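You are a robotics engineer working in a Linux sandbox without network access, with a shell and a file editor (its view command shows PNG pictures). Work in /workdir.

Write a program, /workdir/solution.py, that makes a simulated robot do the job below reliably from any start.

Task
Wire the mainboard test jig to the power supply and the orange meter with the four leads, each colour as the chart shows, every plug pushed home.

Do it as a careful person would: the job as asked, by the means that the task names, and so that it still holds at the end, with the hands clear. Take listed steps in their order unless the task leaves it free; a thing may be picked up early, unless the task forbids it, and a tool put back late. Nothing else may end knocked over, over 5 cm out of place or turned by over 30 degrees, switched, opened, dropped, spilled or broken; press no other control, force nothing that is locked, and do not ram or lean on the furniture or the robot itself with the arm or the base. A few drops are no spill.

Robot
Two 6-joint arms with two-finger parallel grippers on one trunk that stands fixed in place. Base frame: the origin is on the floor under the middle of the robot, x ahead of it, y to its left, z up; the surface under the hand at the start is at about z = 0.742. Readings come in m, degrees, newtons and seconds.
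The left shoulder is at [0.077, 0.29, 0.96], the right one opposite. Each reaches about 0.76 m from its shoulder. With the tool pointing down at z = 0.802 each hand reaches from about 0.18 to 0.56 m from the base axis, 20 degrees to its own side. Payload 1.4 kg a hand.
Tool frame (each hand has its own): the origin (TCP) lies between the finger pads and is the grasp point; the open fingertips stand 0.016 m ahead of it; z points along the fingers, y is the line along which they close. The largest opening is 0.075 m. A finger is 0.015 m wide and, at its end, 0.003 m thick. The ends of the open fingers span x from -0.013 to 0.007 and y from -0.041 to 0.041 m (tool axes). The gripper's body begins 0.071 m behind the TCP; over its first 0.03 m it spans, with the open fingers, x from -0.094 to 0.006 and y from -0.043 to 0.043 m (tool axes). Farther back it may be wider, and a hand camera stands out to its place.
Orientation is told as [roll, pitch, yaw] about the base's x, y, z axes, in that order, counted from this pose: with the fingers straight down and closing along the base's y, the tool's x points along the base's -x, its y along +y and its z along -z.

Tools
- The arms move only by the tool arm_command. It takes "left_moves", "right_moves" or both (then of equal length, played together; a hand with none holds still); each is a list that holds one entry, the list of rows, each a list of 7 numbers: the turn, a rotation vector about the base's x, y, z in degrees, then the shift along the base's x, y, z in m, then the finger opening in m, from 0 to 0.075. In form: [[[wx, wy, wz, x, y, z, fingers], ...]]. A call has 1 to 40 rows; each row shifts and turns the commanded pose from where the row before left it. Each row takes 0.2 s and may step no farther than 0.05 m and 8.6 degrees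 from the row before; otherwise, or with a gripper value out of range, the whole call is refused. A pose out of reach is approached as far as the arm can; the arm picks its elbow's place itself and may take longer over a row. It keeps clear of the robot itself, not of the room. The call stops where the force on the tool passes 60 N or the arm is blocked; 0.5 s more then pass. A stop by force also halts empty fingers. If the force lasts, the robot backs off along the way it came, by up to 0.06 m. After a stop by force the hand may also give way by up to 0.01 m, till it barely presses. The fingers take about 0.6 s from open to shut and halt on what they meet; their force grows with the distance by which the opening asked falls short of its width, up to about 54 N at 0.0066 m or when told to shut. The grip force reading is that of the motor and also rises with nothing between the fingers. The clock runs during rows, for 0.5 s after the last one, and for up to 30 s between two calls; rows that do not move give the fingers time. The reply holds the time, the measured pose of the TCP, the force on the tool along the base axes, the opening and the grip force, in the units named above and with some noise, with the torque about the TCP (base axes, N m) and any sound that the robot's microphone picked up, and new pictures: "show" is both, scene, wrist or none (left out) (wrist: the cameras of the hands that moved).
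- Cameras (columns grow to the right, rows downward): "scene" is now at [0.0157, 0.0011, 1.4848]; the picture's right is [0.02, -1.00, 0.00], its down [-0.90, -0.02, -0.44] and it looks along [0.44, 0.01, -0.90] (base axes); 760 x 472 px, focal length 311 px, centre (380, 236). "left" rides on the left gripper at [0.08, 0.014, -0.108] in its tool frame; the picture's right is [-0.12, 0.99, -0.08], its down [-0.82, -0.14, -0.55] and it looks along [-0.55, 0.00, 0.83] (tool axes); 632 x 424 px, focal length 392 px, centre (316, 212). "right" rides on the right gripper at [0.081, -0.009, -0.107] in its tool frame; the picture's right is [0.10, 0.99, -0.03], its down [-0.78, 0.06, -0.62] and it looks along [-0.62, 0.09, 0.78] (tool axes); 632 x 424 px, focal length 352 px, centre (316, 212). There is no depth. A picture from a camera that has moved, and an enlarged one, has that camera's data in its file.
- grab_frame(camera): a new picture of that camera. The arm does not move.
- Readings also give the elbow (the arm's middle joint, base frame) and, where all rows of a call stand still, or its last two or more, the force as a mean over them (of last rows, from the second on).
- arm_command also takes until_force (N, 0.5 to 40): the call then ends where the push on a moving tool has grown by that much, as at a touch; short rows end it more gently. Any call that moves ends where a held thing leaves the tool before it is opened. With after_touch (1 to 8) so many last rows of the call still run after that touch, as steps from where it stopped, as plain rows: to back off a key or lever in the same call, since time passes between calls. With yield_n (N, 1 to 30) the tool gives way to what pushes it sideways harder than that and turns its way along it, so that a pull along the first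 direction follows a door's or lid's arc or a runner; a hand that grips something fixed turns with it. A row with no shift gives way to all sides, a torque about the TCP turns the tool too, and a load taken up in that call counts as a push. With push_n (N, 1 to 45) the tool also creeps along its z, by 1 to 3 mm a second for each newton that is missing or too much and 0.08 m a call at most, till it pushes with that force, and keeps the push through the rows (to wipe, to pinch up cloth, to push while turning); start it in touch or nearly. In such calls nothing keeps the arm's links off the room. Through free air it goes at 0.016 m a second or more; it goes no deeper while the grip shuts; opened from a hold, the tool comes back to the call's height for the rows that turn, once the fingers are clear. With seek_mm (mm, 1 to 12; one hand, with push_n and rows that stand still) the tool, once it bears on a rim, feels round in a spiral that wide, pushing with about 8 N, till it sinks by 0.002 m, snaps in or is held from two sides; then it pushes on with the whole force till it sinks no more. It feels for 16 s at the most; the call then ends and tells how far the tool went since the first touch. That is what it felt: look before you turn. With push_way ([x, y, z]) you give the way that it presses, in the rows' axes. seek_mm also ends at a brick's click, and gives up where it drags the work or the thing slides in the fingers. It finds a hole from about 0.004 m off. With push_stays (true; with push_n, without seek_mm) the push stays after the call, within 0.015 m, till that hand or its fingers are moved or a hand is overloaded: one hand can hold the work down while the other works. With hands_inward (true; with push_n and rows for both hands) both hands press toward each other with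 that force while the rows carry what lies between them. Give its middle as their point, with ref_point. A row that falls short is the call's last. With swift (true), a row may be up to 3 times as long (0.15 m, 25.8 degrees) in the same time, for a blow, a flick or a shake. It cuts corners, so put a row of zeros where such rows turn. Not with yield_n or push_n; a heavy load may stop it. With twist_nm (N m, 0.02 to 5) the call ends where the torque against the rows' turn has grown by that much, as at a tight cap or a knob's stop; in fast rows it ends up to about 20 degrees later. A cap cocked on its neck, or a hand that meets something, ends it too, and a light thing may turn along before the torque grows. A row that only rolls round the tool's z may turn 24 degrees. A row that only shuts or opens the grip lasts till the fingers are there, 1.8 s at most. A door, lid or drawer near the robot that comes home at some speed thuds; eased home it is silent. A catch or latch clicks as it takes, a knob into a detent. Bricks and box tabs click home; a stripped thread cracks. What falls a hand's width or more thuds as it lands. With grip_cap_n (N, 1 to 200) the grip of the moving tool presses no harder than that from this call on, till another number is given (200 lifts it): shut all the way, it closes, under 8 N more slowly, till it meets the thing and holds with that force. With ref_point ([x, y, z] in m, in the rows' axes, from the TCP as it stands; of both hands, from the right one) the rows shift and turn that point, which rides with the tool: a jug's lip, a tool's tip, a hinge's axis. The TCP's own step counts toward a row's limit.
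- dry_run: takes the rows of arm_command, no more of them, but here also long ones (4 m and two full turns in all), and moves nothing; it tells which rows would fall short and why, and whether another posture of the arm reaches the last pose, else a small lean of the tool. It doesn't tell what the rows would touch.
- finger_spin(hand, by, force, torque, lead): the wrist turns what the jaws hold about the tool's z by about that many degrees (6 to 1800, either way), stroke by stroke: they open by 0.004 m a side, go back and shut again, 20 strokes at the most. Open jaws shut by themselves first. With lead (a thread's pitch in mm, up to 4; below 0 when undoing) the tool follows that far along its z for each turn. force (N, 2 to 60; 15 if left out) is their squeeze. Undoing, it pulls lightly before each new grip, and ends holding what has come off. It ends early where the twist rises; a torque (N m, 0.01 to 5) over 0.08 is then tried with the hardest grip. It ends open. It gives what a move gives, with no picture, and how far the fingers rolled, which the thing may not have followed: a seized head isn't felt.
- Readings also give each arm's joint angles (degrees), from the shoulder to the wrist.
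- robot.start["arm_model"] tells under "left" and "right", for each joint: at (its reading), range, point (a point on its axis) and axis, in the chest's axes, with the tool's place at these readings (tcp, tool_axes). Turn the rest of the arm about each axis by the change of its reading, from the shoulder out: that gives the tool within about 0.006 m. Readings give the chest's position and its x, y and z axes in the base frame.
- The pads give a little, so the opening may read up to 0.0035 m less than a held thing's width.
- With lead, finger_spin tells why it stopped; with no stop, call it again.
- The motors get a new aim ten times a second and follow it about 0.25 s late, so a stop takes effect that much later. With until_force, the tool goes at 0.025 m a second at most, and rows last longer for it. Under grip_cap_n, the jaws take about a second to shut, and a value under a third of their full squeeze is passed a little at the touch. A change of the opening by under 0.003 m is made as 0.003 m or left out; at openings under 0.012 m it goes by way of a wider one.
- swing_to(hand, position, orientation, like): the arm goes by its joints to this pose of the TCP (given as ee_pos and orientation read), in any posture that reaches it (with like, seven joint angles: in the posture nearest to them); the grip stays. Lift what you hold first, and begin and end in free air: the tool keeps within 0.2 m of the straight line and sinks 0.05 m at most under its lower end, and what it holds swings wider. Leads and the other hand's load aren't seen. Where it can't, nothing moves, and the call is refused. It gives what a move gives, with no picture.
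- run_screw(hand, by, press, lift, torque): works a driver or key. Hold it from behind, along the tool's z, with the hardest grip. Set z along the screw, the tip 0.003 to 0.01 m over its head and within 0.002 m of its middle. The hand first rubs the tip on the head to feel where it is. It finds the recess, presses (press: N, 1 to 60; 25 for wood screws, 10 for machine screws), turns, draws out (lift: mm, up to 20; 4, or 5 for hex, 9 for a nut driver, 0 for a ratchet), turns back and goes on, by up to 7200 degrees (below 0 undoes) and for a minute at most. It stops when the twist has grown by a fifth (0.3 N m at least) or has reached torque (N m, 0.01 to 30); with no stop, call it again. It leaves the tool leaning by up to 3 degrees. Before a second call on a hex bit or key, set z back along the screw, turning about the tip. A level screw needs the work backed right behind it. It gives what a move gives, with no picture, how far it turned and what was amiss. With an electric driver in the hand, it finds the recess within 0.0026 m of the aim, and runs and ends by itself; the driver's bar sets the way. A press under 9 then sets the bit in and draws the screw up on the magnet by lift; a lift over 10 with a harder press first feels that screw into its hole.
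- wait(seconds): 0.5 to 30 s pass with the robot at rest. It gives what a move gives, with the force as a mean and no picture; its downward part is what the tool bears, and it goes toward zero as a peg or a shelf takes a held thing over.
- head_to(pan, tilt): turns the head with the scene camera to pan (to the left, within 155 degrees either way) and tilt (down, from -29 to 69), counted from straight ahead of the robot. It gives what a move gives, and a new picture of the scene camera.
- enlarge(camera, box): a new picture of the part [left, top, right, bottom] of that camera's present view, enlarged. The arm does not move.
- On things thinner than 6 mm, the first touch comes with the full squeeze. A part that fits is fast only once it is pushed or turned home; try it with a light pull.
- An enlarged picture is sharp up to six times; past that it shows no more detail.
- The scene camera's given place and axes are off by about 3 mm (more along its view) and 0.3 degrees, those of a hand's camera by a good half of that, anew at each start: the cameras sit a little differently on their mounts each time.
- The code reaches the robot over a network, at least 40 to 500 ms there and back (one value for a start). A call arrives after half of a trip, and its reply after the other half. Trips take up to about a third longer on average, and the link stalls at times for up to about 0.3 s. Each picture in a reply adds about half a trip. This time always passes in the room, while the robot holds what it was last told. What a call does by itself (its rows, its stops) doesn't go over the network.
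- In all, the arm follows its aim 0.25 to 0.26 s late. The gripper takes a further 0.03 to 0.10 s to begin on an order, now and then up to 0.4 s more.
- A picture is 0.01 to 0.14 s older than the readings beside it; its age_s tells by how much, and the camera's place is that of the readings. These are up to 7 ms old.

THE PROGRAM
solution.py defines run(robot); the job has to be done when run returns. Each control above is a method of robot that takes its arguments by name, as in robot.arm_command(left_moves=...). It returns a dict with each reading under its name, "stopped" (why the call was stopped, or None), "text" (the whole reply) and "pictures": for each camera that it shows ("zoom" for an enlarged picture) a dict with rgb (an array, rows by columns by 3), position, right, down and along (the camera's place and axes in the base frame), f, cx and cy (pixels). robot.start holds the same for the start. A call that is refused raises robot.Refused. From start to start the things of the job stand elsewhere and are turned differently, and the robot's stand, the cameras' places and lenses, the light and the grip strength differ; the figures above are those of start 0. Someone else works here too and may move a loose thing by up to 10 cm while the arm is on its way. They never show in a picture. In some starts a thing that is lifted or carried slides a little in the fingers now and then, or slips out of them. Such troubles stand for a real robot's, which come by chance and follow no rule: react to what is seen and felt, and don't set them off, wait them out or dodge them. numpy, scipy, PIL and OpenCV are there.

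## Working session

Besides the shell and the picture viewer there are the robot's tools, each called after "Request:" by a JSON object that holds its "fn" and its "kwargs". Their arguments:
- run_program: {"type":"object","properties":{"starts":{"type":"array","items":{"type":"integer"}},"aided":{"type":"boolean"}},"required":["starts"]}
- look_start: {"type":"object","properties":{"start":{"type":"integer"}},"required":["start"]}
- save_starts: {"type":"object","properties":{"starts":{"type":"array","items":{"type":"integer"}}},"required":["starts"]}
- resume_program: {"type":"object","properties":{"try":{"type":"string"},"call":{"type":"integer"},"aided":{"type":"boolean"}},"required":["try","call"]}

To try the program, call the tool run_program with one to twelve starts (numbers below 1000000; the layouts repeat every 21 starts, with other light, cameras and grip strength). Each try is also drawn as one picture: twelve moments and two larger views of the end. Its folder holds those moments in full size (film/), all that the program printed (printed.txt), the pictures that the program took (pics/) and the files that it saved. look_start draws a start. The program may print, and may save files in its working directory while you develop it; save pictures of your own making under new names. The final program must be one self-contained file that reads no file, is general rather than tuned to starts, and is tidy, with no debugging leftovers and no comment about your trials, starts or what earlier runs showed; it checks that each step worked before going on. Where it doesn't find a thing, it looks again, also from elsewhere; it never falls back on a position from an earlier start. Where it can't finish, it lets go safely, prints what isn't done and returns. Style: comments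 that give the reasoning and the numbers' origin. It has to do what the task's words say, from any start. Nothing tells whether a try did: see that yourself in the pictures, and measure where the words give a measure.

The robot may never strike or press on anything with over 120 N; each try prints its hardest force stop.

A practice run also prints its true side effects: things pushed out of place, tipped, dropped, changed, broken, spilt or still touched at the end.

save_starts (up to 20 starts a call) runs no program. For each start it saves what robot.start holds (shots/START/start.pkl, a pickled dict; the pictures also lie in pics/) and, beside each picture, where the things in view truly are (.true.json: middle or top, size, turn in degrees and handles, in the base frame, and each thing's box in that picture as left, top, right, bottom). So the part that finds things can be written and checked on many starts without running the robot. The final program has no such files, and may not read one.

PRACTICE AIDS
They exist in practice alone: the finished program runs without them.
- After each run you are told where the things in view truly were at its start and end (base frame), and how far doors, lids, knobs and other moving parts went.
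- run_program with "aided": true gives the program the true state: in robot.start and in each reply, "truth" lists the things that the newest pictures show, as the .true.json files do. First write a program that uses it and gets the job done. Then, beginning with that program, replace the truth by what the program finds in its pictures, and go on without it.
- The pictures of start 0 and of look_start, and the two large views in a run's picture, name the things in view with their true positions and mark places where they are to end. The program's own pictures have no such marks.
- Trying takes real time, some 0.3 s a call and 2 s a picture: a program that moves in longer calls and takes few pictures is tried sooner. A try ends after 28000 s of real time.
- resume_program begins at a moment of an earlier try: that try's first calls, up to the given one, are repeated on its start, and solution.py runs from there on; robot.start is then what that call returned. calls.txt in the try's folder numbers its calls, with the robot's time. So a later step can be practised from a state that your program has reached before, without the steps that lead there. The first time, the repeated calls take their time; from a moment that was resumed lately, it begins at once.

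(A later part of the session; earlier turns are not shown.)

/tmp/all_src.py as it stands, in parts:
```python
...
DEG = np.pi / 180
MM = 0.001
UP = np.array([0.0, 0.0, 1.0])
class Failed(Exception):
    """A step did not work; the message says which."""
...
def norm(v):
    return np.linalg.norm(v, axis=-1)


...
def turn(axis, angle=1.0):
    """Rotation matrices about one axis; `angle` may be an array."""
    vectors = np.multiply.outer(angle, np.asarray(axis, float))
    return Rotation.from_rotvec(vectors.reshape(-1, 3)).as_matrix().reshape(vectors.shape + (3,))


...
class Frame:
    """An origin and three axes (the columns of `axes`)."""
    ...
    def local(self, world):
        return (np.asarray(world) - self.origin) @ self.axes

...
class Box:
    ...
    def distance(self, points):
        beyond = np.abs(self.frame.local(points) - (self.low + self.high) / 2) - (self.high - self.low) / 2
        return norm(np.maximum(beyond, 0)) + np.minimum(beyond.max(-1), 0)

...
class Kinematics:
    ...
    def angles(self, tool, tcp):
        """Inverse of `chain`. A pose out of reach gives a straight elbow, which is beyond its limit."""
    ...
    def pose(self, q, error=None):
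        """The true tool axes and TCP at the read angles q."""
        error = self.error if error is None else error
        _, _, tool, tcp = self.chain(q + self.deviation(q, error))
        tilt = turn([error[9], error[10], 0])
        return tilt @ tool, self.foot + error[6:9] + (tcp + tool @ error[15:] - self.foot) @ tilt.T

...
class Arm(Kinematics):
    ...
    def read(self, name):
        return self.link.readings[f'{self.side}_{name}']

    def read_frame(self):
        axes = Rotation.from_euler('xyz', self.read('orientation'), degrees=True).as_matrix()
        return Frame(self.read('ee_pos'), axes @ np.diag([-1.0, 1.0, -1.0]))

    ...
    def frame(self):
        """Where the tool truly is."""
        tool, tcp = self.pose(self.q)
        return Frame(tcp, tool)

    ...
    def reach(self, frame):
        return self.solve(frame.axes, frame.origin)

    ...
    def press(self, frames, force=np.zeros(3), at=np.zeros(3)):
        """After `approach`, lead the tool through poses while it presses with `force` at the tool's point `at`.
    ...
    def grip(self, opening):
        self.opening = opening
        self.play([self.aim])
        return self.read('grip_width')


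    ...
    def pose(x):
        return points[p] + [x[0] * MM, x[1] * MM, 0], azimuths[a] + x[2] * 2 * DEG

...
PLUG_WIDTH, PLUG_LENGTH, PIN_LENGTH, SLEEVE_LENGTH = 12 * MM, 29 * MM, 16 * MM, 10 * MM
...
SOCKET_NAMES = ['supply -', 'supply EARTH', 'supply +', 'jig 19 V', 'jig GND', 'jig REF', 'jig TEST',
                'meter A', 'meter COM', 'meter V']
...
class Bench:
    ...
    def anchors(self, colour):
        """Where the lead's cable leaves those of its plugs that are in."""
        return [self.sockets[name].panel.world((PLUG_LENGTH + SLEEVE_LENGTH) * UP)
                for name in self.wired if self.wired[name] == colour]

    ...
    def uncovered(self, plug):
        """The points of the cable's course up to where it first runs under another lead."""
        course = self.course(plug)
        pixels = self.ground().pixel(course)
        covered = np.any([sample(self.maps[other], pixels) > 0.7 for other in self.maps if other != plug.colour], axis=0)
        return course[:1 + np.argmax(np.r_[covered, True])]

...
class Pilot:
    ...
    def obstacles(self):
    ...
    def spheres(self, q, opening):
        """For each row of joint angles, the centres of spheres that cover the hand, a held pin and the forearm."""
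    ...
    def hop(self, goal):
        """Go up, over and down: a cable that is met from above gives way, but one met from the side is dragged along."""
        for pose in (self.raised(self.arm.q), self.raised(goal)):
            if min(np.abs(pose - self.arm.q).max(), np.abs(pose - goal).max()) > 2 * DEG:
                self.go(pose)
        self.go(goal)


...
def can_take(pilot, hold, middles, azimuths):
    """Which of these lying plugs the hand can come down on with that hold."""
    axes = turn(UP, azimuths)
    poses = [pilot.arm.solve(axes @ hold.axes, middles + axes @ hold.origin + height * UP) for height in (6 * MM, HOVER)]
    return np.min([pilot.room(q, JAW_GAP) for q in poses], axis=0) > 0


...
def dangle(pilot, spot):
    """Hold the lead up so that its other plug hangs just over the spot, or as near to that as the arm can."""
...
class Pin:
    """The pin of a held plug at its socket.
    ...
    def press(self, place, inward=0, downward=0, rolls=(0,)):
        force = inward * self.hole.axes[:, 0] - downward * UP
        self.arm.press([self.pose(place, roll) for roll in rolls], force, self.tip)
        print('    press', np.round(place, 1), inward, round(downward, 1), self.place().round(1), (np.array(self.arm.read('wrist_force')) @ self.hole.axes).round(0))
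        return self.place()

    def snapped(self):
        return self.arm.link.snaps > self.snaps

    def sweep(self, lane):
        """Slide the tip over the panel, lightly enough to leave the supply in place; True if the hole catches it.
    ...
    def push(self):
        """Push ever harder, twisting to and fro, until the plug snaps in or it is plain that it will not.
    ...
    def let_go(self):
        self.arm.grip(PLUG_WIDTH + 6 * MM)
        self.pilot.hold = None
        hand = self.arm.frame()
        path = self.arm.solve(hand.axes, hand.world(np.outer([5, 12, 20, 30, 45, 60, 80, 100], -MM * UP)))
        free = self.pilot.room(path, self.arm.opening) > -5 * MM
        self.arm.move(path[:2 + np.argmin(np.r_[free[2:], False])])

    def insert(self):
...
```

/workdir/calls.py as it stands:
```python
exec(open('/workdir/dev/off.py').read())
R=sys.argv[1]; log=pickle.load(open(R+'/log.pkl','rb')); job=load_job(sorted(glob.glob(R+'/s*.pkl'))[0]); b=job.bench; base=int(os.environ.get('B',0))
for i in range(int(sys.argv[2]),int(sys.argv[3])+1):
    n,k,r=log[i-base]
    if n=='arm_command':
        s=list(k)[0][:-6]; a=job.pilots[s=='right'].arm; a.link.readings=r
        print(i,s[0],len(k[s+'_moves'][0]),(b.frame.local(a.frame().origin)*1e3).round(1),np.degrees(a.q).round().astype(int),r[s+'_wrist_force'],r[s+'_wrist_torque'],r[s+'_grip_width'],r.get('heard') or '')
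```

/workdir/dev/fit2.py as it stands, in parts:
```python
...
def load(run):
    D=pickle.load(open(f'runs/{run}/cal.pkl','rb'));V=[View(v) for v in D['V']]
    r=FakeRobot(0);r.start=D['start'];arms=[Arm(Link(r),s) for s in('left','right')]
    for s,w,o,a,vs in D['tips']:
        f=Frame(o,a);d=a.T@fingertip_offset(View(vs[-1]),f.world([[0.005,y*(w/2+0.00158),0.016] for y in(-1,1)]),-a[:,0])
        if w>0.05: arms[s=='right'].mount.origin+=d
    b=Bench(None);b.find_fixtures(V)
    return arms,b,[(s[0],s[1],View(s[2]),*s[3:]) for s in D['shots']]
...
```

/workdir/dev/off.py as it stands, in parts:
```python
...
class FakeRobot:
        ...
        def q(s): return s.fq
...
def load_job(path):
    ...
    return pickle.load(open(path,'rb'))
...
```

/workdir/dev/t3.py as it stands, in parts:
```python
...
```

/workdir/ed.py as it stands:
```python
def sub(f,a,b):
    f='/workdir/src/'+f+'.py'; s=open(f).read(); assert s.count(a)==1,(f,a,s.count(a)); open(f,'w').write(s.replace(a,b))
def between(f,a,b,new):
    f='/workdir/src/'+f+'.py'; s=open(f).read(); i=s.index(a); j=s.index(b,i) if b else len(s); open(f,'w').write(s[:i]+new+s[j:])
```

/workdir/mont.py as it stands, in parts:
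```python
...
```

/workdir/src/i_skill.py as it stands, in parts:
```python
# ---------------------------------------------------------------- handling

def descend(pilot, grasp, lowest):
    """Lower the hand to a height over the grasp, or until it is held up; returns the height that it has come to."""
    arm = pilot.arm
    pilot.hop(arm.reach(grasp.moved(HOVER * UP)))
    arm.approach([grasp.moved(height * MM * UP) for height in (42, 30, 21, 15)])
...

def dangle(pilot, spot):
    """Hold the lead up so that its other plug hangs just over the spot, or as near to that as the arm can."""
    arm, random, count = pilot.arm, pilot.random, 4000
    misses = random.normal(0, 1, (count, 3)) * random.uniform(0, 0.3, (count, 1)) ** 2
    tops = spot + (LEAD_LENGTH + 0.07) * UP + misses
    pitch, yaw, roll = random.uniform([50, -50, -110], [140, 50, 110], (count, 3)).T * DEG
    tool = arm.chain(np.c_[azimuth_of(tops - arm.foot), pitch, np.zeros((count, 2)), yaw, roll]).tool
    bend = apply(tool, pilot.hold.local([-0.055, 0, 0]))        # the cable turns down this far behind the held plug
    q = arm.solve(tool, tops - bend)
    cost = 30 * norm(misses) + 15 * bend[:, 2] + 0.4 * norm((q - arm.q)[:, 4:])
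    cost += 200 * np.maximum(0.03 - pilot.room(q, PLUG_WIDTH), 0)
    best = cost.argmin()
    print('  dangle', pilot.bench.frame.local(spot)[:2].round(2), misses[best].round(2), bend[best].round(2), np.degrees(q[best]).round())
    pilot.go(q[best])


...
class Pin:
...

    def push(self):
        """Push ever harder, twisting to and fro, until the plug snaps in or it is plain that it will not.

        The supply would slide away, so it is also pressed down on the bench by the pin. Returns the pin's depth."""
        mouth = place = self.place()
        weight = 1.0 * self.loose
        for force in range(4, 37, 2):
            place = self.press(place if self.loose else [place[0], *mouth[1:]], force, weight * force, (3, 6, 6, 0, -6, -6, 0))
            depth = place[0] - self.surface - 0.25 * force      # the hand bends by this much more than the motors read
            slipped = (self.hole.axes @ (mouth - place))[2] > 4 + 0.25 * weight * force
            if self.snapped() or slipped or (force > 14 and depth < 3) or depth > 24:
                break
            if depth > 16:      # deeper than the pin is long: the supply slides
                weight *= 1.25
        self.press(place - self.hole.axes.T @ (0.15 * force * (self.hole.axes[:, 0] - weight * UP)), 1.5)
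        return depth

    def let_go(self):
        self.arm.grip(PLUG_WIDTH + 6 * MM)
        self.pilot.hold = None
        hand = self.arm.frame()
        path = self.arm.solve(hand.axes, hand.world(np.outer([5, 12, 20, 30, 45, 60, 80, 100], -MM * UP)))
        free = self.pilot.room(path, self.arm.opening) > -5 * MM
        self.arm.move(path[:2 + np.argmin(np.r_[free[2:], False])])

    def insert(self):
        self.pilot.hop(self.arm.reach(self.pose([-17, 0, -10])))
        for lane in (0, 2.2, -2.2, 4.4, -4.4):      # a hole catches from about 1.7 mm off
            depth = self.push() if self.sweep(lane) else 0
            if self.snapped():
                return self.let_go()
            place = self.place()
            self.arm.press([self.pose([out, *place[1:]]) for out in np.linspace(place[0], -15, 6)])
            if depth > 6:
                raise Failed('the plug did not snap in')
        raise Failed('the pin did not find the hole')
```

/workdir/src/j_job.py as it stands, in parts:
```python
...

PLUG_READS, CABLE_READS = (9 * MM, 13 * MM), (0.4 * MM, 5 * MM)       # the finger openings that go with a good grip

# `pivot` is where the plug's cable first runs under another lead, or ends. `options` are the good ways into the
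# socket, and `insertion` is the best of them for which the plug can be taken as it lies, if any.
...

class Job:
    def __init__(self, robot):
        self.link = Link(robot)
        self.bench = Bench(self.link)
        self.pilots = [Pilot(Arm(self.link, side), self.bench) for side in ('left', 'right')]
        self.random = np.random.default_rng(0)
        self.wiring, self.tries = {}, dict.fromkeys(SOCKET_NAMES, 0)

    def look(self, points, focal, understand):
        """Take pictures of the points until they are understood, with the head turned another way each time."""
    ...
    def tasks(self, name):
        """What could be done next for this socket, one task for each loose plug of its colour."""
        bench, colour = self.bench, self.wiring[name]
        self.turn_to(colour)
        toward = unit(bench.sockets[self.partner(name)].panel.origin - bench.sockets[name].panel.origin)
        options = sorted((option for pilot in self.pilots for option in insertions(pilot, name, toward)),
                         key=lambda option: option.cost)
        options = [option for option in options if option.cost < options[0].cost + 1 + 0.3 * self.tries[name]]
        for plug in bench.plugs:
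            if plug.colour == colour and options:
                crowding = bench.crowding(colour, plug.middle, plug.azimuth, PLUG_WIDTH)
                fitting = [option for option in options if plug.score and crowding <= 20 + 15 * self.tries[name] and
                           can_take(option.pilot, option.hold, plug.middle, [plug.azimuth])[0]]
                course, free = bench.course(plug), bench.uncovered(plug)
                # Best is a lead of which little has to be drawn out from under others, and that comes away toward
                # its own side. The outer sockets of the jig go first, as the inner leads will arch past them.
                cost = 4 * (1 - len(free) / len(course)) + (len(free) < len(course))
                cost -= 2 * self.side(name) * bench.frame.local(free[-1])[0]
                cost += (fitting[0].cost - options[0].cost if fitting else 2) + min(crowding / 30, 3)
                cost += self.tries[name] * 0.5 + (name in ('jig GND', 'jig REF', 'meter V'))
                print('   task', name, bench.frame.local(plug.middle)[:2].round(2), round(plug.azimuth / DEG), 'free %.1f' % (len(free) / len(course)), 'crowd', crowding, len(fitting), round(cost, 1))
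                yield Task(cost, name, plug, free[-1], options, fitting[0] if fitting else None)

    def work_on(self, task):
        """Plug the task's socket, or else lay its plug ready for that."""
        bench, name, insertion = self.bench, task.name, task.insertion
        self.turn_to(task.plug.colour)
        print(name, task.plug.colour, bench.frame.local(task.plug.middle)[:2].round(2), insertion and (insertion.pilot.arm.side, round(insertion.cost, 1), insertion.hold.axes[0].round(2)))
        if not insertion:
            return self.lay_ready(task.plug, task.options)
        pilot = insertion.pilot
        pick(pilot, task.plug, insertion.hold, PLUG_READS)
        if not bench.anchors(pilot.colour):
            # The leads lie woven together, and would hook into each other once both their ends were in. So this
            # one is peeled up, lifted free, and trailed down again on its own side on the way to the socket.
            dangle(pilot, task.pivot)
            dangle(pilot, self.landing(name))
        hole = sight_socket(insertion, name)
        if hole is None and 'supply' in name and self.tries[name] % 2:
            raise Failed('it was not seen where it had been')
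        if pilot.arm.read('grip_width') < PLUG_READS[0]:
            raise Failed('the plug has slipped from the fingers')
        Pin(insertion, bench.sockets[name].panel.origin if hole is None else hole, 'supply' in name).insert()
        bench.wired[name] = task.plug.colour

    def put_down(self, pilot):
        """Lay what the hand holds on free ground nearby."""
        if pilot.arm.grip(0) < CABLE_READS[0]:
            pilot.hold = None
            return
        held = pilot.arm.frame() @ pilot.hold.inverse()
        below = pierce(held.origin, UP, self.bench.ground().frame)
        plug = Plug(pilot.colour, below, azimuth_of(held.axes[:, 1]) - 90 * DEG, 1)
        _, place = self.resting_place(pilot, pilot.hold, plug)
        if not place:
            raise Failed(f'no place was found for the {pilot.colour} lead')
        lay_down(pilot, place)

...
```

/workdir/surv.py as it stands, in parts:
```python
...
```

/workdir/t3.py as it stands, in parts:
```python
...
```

```bash
cd /workdir && for s in 5 7 0; do grep -A1 '^  touch' runs/032_start$s/printed.txt | grep -v '^--' | paste - - | grep grip | sed 's/[][,]/ /g' | awk '{printf "%s:%s/%.0f ", $2,$5,$8}'; echo; done; python3 mont.py 3,620,385 runs/032_start5/hang_1_0.jpg runs/032_start7/hang_1_0.jpg runs/032_start0/hang_1_0.jpg runs/032_start5/hang_1_1.jpg runs/032_start7/hang_1_1.jpg runs/032_start0/hang_1_1.jpg runs/032_start7/hang_2_1.jpg runs/032_start7/hang_3_1.jpg runs/032_start7/hang_4_1.jpg
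```

```text
-4:-0.4/9 5:8.1/4 5:7.4/2 2:5.4/4 -4:-2.3/5 -4:0.4/6 -1:1.5/4 -4:0.5/5 -4:-1.4/10 -4:-1.5/5 -1:1.4/7 -1:1.5/6 -1:2.9/5 -4:0.4/6 -1:1.3/5 -1:1.4/6 -4:0.2/17 
-4:-0.6/6 -4:-0.3/6 -4:-0.1/5 -4:-1.1/27 2:4./2 -4:-0.3/14 -4:-0./8 -4:-2./4 -4:-0.8/6 -4:0.2/7 -4:-1.3/10 -4:-0.7/5 -4:-2.4/14 -4:-2.1/4 -4:-1.6/11 -4:-2.8/4 -4:-2.7/4 -4:-2./7 -4:-0.3/8 -4:-1./9 
-1:1.6/9 -1:2.8/7 -1:2.7/9 -1:2.9/8 -4:-1.3/6 -1:2.3/11 -1:2.2/12 -1:1.9/20 -1:2.2/8 -1:1.1/9 -1:3.1/6 -4:-1.3/6 -1:2.8/7 -1:1.1/4 -4:-1.1/8 -1:1.9/15 -4:-0.7/12 -1:1.1/5 -1:2.3/5 -1:2.1/7 [ WARN:0@0.017] global loadsave.cpp:275 findDecoder imread_('runs/032_start0/hang_1_0.jpg'): can't open/read file: check file path/integrity
Traceback (most recent call last):
  File "/workdir/mont.py", line 15, in <module>
    mont(sys.argv[2:],'view/a.png',cols,w,h)
    ~~~~^^^^^^^^^^^^^^^^^^^^^^^^^^^^^^^^^^^^
  File "/workdir/mont.py", line 6, in mont
    s=min(w/im.shape[1],h/im.shape[0])
            ^^^^^^^^
AttributeError: 'NoneType' object has no attribute 'shape'
```

View /workdir/view/a.png

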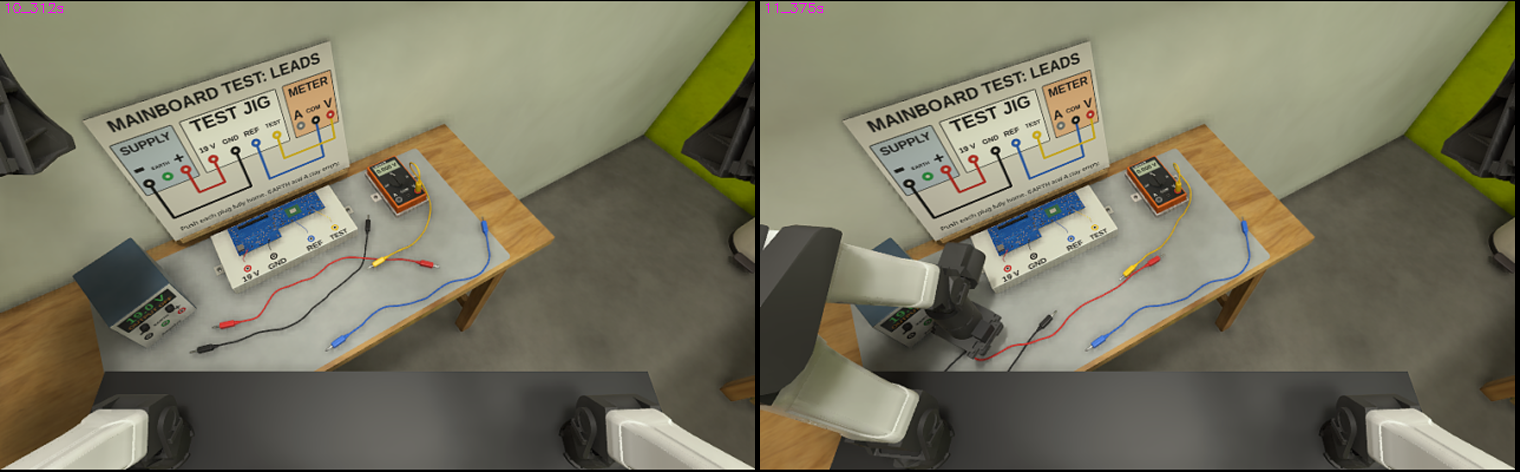

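```bash
cd /workdir && python3 ins.py runs/032_start0 | head -14 | cut -c1-220; grep -B3 -A2 'stopped stopped' runs/032_start0/printed.txt | cut -c1-200; python3 mont.py 3,620,385 runs/032_start5/hang_1_0.jpg runs/032_start7/hang_1_0.jpg runs/032_start0/hang_2_0.jpg runs/032_start5/hang_1_1.jpg runs/032_start7/hang_1_1.jpg runs/032_start0/hang_2_1.jpg runs/032_start7/hang_2_1.jpg runs/032_start7/hang_3_1.jpg runs/032_start7/hang_4_1.jpg
```

```text
== runs/032_start0
 <s0@98> jig 19 V red [ 0.11 -0.04] None
  stage right 2.35 0.05724142442981718 [ 0.1067 -0.0322  0.1628 -0.0745] -63 -69
   g1.2 <s1@135> jig GND black [-0.23 -0.18] ('left', 0.7, ([0.87, 0.  , 0.48]))
   g10.9  dangle [ 0.2  -0.22] [0.01 0.03 0.01] [-0.05 -0.01  0.  ] [-68.   7.  69.  14.  -4.  88.]
  dangle [-0.34 -0.17] [0. 0. 0.] [-0.   -0.05 -0.02] [ 23. -60. 136. -19.  22.  94.]
 r0.9[-1.5 -1.3 -0.4]      |t -5 -3 -0 3 3 4 4 |s(1) 3.7 3.9 3.9 3.9 4.3 5.3 6.8 8.0 |p(0.5,0.6) 10 13 |uF1/6 11
jig GND: the plug did not snap in.
 <s2@202> jig REF blue [-0.1 -0.2] ('left', 0.2, ([0.87, 0.  , 0.48]))
   g10.9  dangle [ 0.32 -0.15] [ 0.05  0.03 -0.04] [-0.    0.03  0.04] [-56.  57.  22. -16.  28. -11.]
  dangle [ 0.36 -0.13] [ 0.04  0.09 -0.04] [-0.05  0.01  0.  ] [-55.  54.  36. -36.  22.  66.]
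jig REF: no free way was found for the left arm.
 <s3@240> jig GND black [-0.26 -0.16] ('left', 0.7, ([0.87, 0.  , 0.48]))
   g10.9  dangle [-0.13 -0.15] [-0. -0.  0.] [-0.04 -0.02 -0.01] [-22. -28. 129. -50.  30.  75.]
    press [9.7 2.1 1.6] 6 0.0 [14.   2.5  0.3] [-7. -3. -3.]
    press [13.1  2.5  0.3] 1.5 0 [12.1  2.3  0.9] [-3.  1. -1.]
jig REF: the plug did not snap in.
  [916] heard None stopped stopped in row 4 (left hand): the force on the tool passed its limit at 60 N (the readings are from after the stop); the commanded pose is now the measured one
Clearing away: the left arm was stopped: stopped in row 4 (left hand): the force on the tool passed its limit at 60 N (the readings are from after the stop); the commanded pose is now the measured one
  touch 2 [-0.1  0.   2.2] [-0.3, 0.1, 2.4]
```

View /workdir/view/a.png

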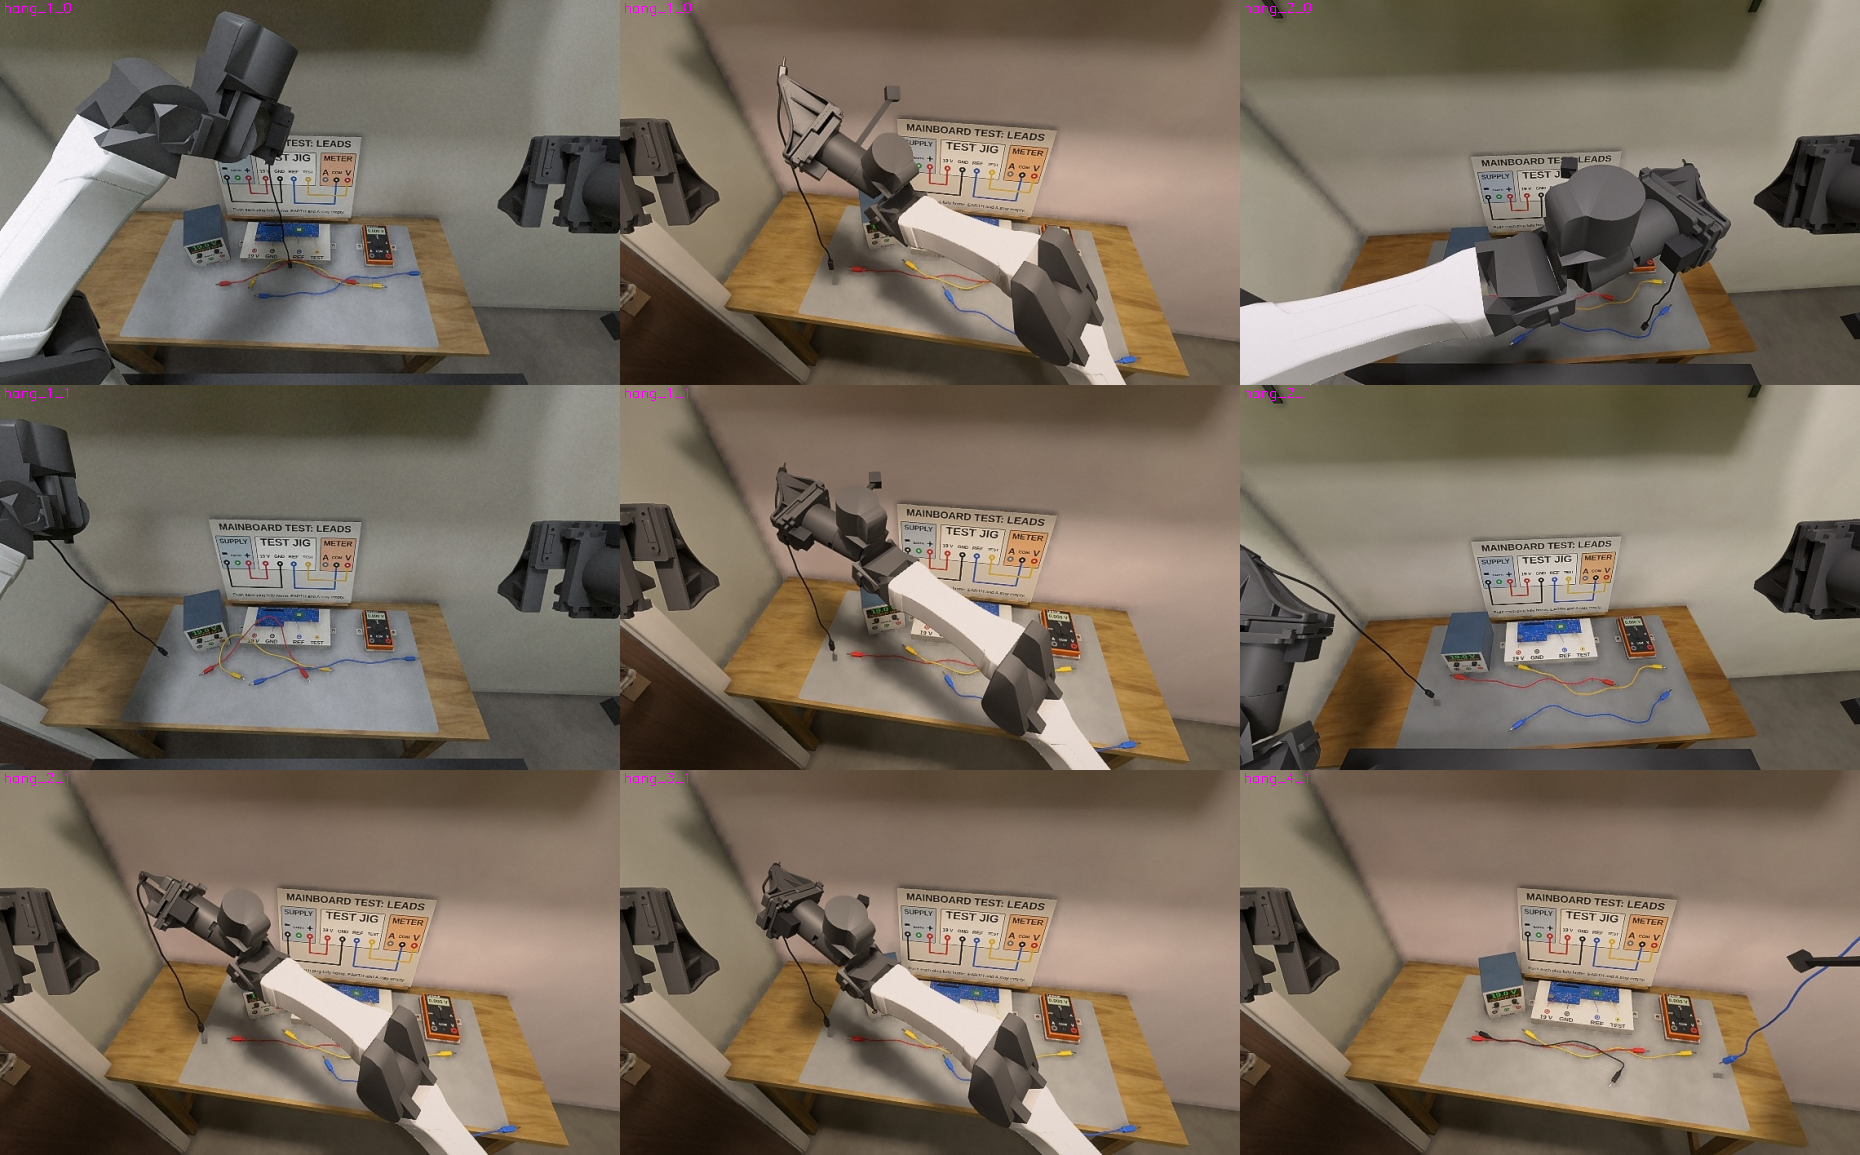

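```bash
cd /workdir && python3 calls.py runs/032_start0 912 918; cat > t2.py <<'E'
exec(open('/workdir/dev/off.py').read())
R=sys.argv[1]; log=pickle.load(open(R+'/log.pkl','rb')); job=load_job(R+'/%s.pkl'%sys.argv[2]); b=job.bench; i=int(sys.argv[3])-int(os.environ.get('B',0))
n,k,r=log[i]; s=list(k)[0][:-6]; p=job.pilots[s=='right']; a=p.arm; b.plugs=[]
a.link.readings=[l[2] for l in log[:i] if 'left_ee_pos' in l[2]][-1]; f=a.read_frame(); q=[a.q]
for row in k[s+'_moves'][0]:
    f=Frame(f.origin+row[3:6],turn(np.radians(row[:3]))@f.axes); q.append(a.angles(f.axes,f.origin))
a.link.readings=r; q=np.array(q+[a.q]); c,rr=p.spheres(q,row[6]); G=np.array([bx.distance(c)-rr for bx in p.obstacles()])
for j in range(len(q)):
    o,sp=np.unravel_index(G[:,j].argmin(),G[:,j].shape); print(j,np.degrees(q[j]).round(),b.frame.local(a.pose(q[j])[1]).round(3),G[:,j].min().round(3),'box',o,'sphere',sp-len(rr))
E
grep KEPT runs/032_start0/printed.txt | awk '$5<916' | tail -1; python3 t2.py runs/032_start0 s15 916; grep dangle runs/032_start0/printed.txt | tail -12
```

```text
912 l 8 [47.  -8.  56.5] [-59  63  59  51 -50 105] [-1.9, -4.1, 6.8] [-0.04, 0.03, 0.0] 0.0109 
913 l 2 [47.  -7.6 58.3] [-59  63  59  51 -50 105] [-1.4, 0.5, 3.0] [-0.06, -0.08, 0.0] 0.0109 
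914 l 7 [49.3 -7.5 63.6] [-59  61  59  53 -46 105] [7.7, -2.6, -16.1] [0.21, -0.56, 0.05] 0.0109 
915 l 2 [49.4 -7.5 63.6] [-59  61  59  53 -46 106] [8.2, -2.4, -15.1] [0.18, -0.56, 0.04] 0.0109 
916 l 8 [54.  -6.5 71.6] [-58  59  58  55 -40 106] [1.1, -3.0, -0.7] [-0.03, 0.06, 0.01] 0.0109 
917 l 2 [53.7 -6.6 71.5] [-58  59  58  55 -40 106] [1.1, -3.2, -0.6] [-0.05, 0.04, -0.03] 0.0109 
918 l 8 [ 53.9  -8.  171.8] [-58  50  50  72 -40 107] [0.3, -0.3, -1.9] [-0.08, 0.03, -0.01] 0.0109 
KEPT s14 at call 847 t 0 cpu 156
0 [-59.  61.  59.  53. -46. 106.] [ 0.049 -0.007  0.064] 0.018 box 0 sphere -106
1 [-59.  59.  59.  55. -46. 106.] [ 0.049 -0.007  0.082] 0.034 box 16 sphere -1
2 [-59.  57.  59.  58. -45. 106.] [ 0.049 -0.007  0.1  ] 0.034 box 16 sphere -1
3 [-59.  55.  58.  60. -45. 106.] [ 0.049 -0.007  0.119] 0.035 box 16 sphere -1
4 [-59.  53.  57.  62. -45. 106.] [ 0.049 -0.007  0.133] 0.035 box 16 sphere -1
5 [-59.  52.  56.  65. -45. 106.] [ 0.049 -0.007  0.147] 0.035 box 16 sphere -1
6 [-59.  51.  55.  67. -45. 106.] [ 0.049 -0.007  0.16 ] 0.035 box 16 sphere -1
7 [-59.  50.  53.  69. -45. 106.] [ 0.049 -0.007  0.174] 0.036 box 16 sphere -1
8 [-59.  50.  53.  69. -45. 106.] [ 0.049 -0.007  0.174] 0.036 box 16 sphere -1
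9 [-58.  59.  58.  55. -40. 106.] [ 0.054 -0.007  0.072] 0.028 box 0 sphere -127
  dangle [-0.31 -0.16] [-0. -0.  0.] [-0.02  0.03 -0.03] [-35. -37. 132. -62. -59. -59.]
  dangle [-0.36 -0.13] [ 0.  0. -0.] [-0.03  0.02 -0.03] [-21. -30. 127. -59. -63. -68.]
  dangle [-0.35 -0.09] [ 0.07 -0.03 -0.08] [-0.03 -0.01  0.03] [ 55.  57.  27. -14. -23. -29.]
  dangle [-0.36 -0.18] [ 0.17 -0.09 -0.05] [-0.04 -0.01  0.02] [ 53.  44.  51. -33. -20. -47.]
  dangle [-0.08 -0.03] [-0.01  0.    0.  ] [ 0.02  0.04 -0.02] [ -32.   -4.  112.  -55.   -2. -108.]
  dangle [-0.36 -0.13] [ 0. -0. -0.] [-0.01  0.04 -0.02] [  12.  -53.  126.   -2.    1. -104.]
  dangle [ 0.3  -0.09] [ 0.01  0.11 -0.07] [ 0.02  0.01 -0.04] [-50.  25.  56.  -2.  40.  30.]
  dangle [ 0.36 -0.13] [ 0.03  0.13 -0.06] [ 0.01  0.01 -0.04] [-51.  34.  43.  -5.  38.   6.]
  dangle [ 0.04 -0.06] [ 0.  0. -0.] [-0.01  0.05  0.01] [  55.    5.   98.  -61.   57. -107.]
  dangle [ 0.36 -0.2 ] [-0.  0. -0.] [ 0.02  0.04 -0.01] [ 14. -48.  99.  45.  53. -97.]
  dangle [ 0.17 -0.15] [ 0.  0. -0.] [-0.02  0.04 -0.02] [ 50. -15.  57.  93.  47. -85.]
  dangle [ 0.36 -0.19] [-0.  0.  0.] [ 0.02  0.04 -0.02] [ 12. -30.  71.  85.  49. -85.]
```

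```bash
cd /workdir && python3 - <<'E'
from ed import *
between('i_skill',"    def push(self):","    def let_go",'''    def push(self):
        """Push ever harder, twisting to and fro, until the plug snaps in or it is plain that it will not.

        The supply would slide away, so the pin also presses it down on the bench. True if the pin is in the hole."""
        mouth = place = self.place()
        weight, down = 1.0 * self.loose, -UP @ self.hole.axes
        for force in range(4, 37, 2):
            aim = place if self.loose else [place[0], *mouth[1:]]
            place = self.press(aim, force, weight * force, (3, 6, 6, 0, -6, -6, 0))
            load = force * ([1, 0, 0] + weight * down)
            tip = place - BEND * load
            depth, drop = tip[0] - self.surface, (tip - mouth)[1:] @ down[1:]
            missed = drop > 5 or (force > 14 and depth < 3)
            if self.snapped() or missed or depth > 24:
                break
            if depth > 16:      # deeper than the pin is long: the supply slides
                weight *= 1.25
        self.press(place - BEND * load, 1.5)
        return not missed

    def regrip(self):
        """Let the plug straighten itself in case it is wedged, and take it farther back in case the fingers are
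        what has met the panel."""
        place = self.place()
        self.arm.grip(PLUG_WIDTH + 6 * MM)
        self.tip = self.tip + 3 * MM * self.hole.axes[:, 0] @ self.tool
        self.press(place)
        if self.arm.grip(0) < PLUG_READS[0]:
            self.let_go()
            raise Failed('the plug fell out of the socket')

''')
between('i_skill',"    def insert(self):",None,'''    def insert(self):
        """True if the plug went home; False if it is left in the socket short of that."""
        self.pilot.hop(self.arm.reach(self.pose([-17, 0, -10])))
        for lane in (0, 2.2, -2.2, 4.4, -4.4):      # a hole catches from about 1.7 mm off
            if (self.sweep(lane) and self.push()) or self.snapped():
                break
            self.press([-15, *self.place()[1:]])
        else:
            raise Failed('the pin did not find the hole')
        for _ in range(2):
            if not self.snapped():
                self.regrip()
                self.surface = self.place()[0] - 10
                self.push()
        self.let_go()
        return self.snapped()


''')
sub('i_skill',"# ---------------------------------------------------------------- handling\n","""# ---------------------------------------------------------------- handling

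PLUG_READS, CABLE_READS = (9 * MM, 13 * MM), (0.4 * MM, 5 * MM)       # the finger openings that go with a good grip
BEND = 0.2      # mm per N by which a pin that is pressed against something stays behind where the motors read it

""")
sub('j_job',"PLUG_READS, CABLE_READS = (9 * MM, 13 * MM), (0.4 * MM, 5 * MM)       # the finger openings that go with a good grip\n","")
sub('i_skill','''def dangle(pilot, spot):
    """Hold the lead up so that its other plug hangs just over the spot,''','''def dangle(pilot, spot):
    """Hold the lead up so that its other plug hangs just above the spot,''')
sub('i_skill',"random.uniform([50, -50, -110], [140, 50, 110]","random.uniform([30, -50, -110], [140, 50, 110]")
sub('j_job',"""        Pin(insertion, bench.sockets[name].panel.origin if hole is None else hole, 'supply' in name).insert()
""","""        if not Pin(insertion, bench.sockets[name].panel.origin if hole is None else hole, 'supply' in name).insert():
            self.short.append(name)
""")
sub('j_job',"""dict.fromkeys(SOCKET_NAMES, 0)
""","""dict.fromkeys(SOCKET_NAMES, 0)
        self.short = []         # the sockets whose plugs are in, but not home
""")
between('j_job',"        options = [option for option in options if option.cost <","    def work_on",'''        options = [option for option in options if option.cost < options[0].cost + 1 + 0.3 * self.tries[name]]
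        landing = None if bench.anchors(colour) else self.landing(name)
        for plug in bench.plugs:
            if plug.colour == colour and options:
                course, free = bench.course(plug), bench.uncovered(plug)
                covered = 1 - len(free) / len(course)
                # Cables that lie on this one ride up on its far plug by a hand's length before they drop.
                lifts = [] if landing is None else [free[-1] + 0.18 * (covered > 0) * UP, landing]
                crowding = bench.crowding(colour, plug.middle, plug.azimuth, PLUG_WIDTH)
                # The outer sockets of the jig go first, as the inner leads will arch past them.
                cost = (covered > 0) + 4 * covered + min(crowding / 30, 3) + 0.5 * self.tries[name]
                cost += name in ('jig GND', 'jig REF', 'meter V')
                print('   task', name, bench.frame.local(plug.middle)[:2].round(2), round(plug.azimuth / DEG), 'covered %.1f' % covered, 'crowd', crowding, round(cost, 1))
                yield Task(cost + 2, name, plug, lifts, options, None)
                for option in options:
                    if (plug.score and crowding <= 20 + 10 * self.tries[name] and
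                            can_take(option.pilot, option.hold, plug.middle, [plug.azimuth])[0]):
                        stretch = sum(max(norm((spot - option.pilot.arm.foot)[:2]) - 0.5, 0) for spot in lifts)
                        yield Task(cost + option.cost - options[0].cost + 10 * stretch, name, plug, lifts, options, option)

''')
between('j_job',"        if not bench.anchors(pilot.colour):","        hole = sight_socket",'''        # The leads lie woven together, and would hook into each other once both their ends were in. So a loose
        # one is peeled up, lifted free, and trailed down again on its own side on the way to the socket.
        for spot in task.lifts:
            dangle(pilot, spot)
''')
between('j_job',"# `pivot` is","class Job:",'''# `lifts` are the places over which a loose lead is to be held up. `options` are the good ways into the socket, and
# `insertion` is the one to take, or None if the plug is first to be laid ready for them.
Task = namedtuple('Task', 'cost name plug lifts options insertion')


''')
sub('j_job',"""        if pilot.arm.grip(0) < CABLE_READS[0]:""","""        if pilot.arm.grip(0) < CABLE_READS[0]:""")
E
python3 t3.py 7 2>&1 | head -14; python3 surv.py runs/032_start5 1,2,3,4,5,6 0.68
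```

```text
== 7
   task jig 19 V [-0.3  -0.11] 83 covered 0.5 crowd 8 3.4
   task jig 19 V [ 0.17 -0.08] 267 covered 0.5 crowd 128 6.0
   task jig GND [-0.29 -0.18] 29 covered 0.0 crowd 0 1.0
   task jig GND [ 0.12 -0.17] 287 covered 0.0 crowd 0 1.0
   task jig REF [ 0.41 -0.25] 280 covered 0.2 crowd 0 3.0
   task jig REF [-0.03 -0.15] 27 covered 0.8 crowd 0 5.0
   task jig TEST [ 0.3  -0.07] 277 covered 0.6 crowd 0 3.5
   task jig TEST [-0.15 -0.07] 51 covered 0.5 crowd 0 3.0
jig GND 5.843545913696289
supply - [('l', 'B50', '0.2'), ('r', 'B50', '0.3'), ('l', 'B40', '0.4'), ('l', 'B30', '1.5')]
supply + [('r', 'B50', '0.2'), ('l', 'B50', '0.4'), ('r', 'B40', '0.8'), ('r', 'B30', '3.2')]
meter COM [('r', 'A29', '0.4'), ('r', 'B50', '0.6'), ('r', 'A23', '0.8'), ('r', 'B40', '1.0')]
meter V [('r', 'A29', '0.4'), ('r', 'B50', '0.6'), ('r', 'A23', '0.8'), ('r', 'B40', '0.8')]
```

View /workdir/view/a.png

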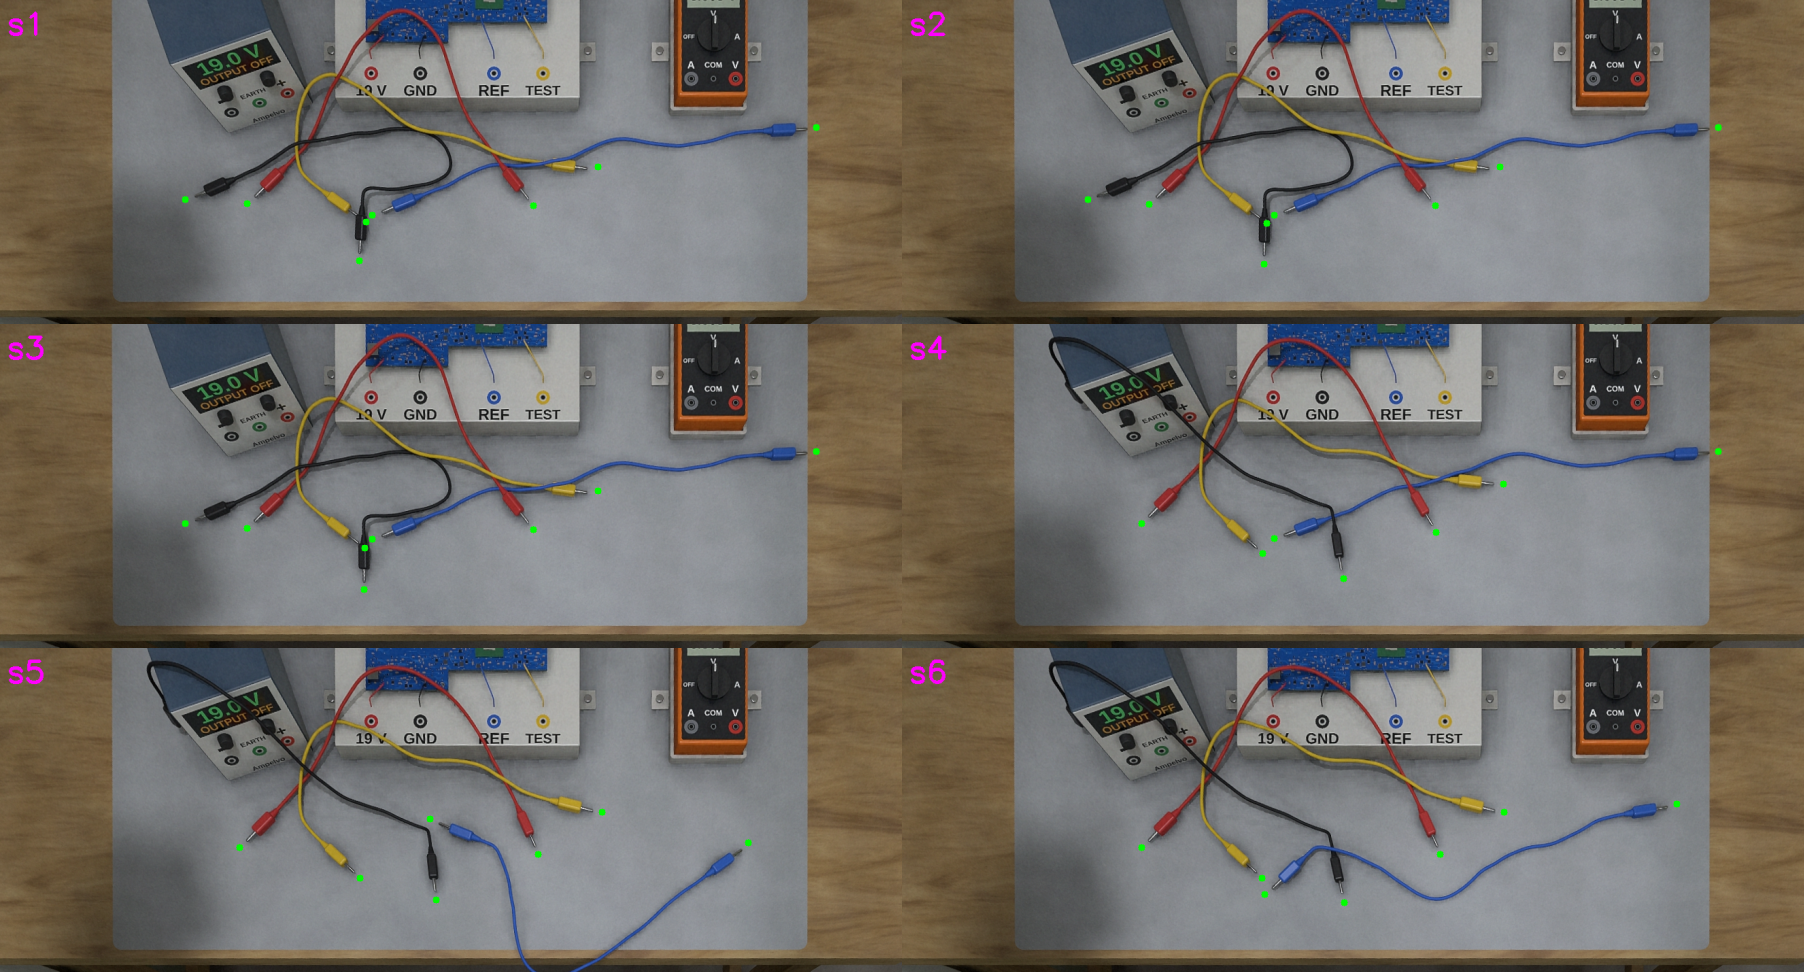

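```bash
cd /workdir && python3 ins.py runs/032_start5 | sed -n 8,14p | cut -c1-250; python3 calls.py runs/032_start5 218 236 | cut -c1-70; python3 mont.py 2,760,472 runs/032_start5/hang_4_0.jpg runs/032_start5/hang_4_1.jpg; cp view/a.png view/b.png;  python3 surv.py runs/032_start7 1,2,3,4,5,6,7,8,9,10,11,12 0.45 3
```

```text
   g26.2jig GND: the fingers stayed 26.2 mm apart and did not get the black lead.
 <s2@188> jig GND black [-0.11 -0.17] ('left', 0.6, ([0.87, 0.  , 0.48]))
   g26.2jig GND: the fingers stayed 26.2 mm apart and did not get the black lead.
 <s3@209> jig GND black [-0.11 -0.17] ('left', 0.6, ([0.87, 0.  , 0.48]))
   g10.5  dangle [-0.28 -0.12] [ 0. -0.  0.] [-0.02  0.04 -0.03] [ -5. -18. 122. -61. -36. -97.]
  dangle [-0.36 -0.14] [ 0. -0. -0.] [-0.03  0.03 -0.02] [  9. -26. 118. -31. -34. -97.]
 r0.89[-1.2 -3. -0.5]      |t -4 -2 -0 1 1 |s(1) 1.1 1.2 1.6 1.7 3.1 4.1 |p(1.0,-3.8) 6 9 |uF2/6 7
218 l 2 [-112.1 -164.    25.9] [-16  57  69  81   5 -13] [-1.7, 0.1, 3
219 l 2 [-109.9 -166.1   25.4] [-17  57  69  81   5 -14] [-2.6, 0.7, 4
220 l 2 [-110.  -166.4   25.8] [-17  57  69  81   5 -14] [1.9, -1.0, 3
221 l 2 [-110.5 -166.3   25. ] [-17  57  69  81   5 -14] [3.6, -1.0, -
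222 l 4 [-110.7 -164.5   76.1] [-17  50  68  88   5 -13] [1.2, 0.6, -2
223 l 40 [-221.5 -112.1  474.6] [ -5 -41 128 -14 -27 -82] [-0.4, 0.7, 
224 l 11 [-247.4  -96.2  570.5] [ -5 -18 122 -59 -35 -97] [-3.2, 0.5, 
226 l 11 [-332.2 -103.6  555.2] [  9 -26 118 -32 -34 -98] [1.0, -0.5, 
228 l 29 [-30.7 -17.5  86.9] [-24  27  99  11   0  -9] [-3.1, 1.8, 1.6
231 l 9 [-31.  -18.5 170.9] [-24  19  90  29   0  -9] [-0.2, 0.4, -2.6
232 l 13 [-45.7 -25.3 172.3] [-24   9 116  -8  -2  -2] [2.8, -1.7, -0.
233 l 9 [-46.4 -24.2  84.2] [-24  25 123 -31  -3  -2] [0.8, -0.5, 0.4]
234 l 2 [-47.2 -23.6  74.5] [-24  27 123 -33  -3  -2] [-0.7, 1.3, 2.0]
235 l 2 [-47.7 -23.7  70.8] [-24  28 123 -33  -3  -2] [-2.7, 1.0, 2.1]
236 l 2 [-47.4 -24.1  68. ] [-24  28 123 -34  -3  -2] [-0.6, 1.7, 1.6]
```

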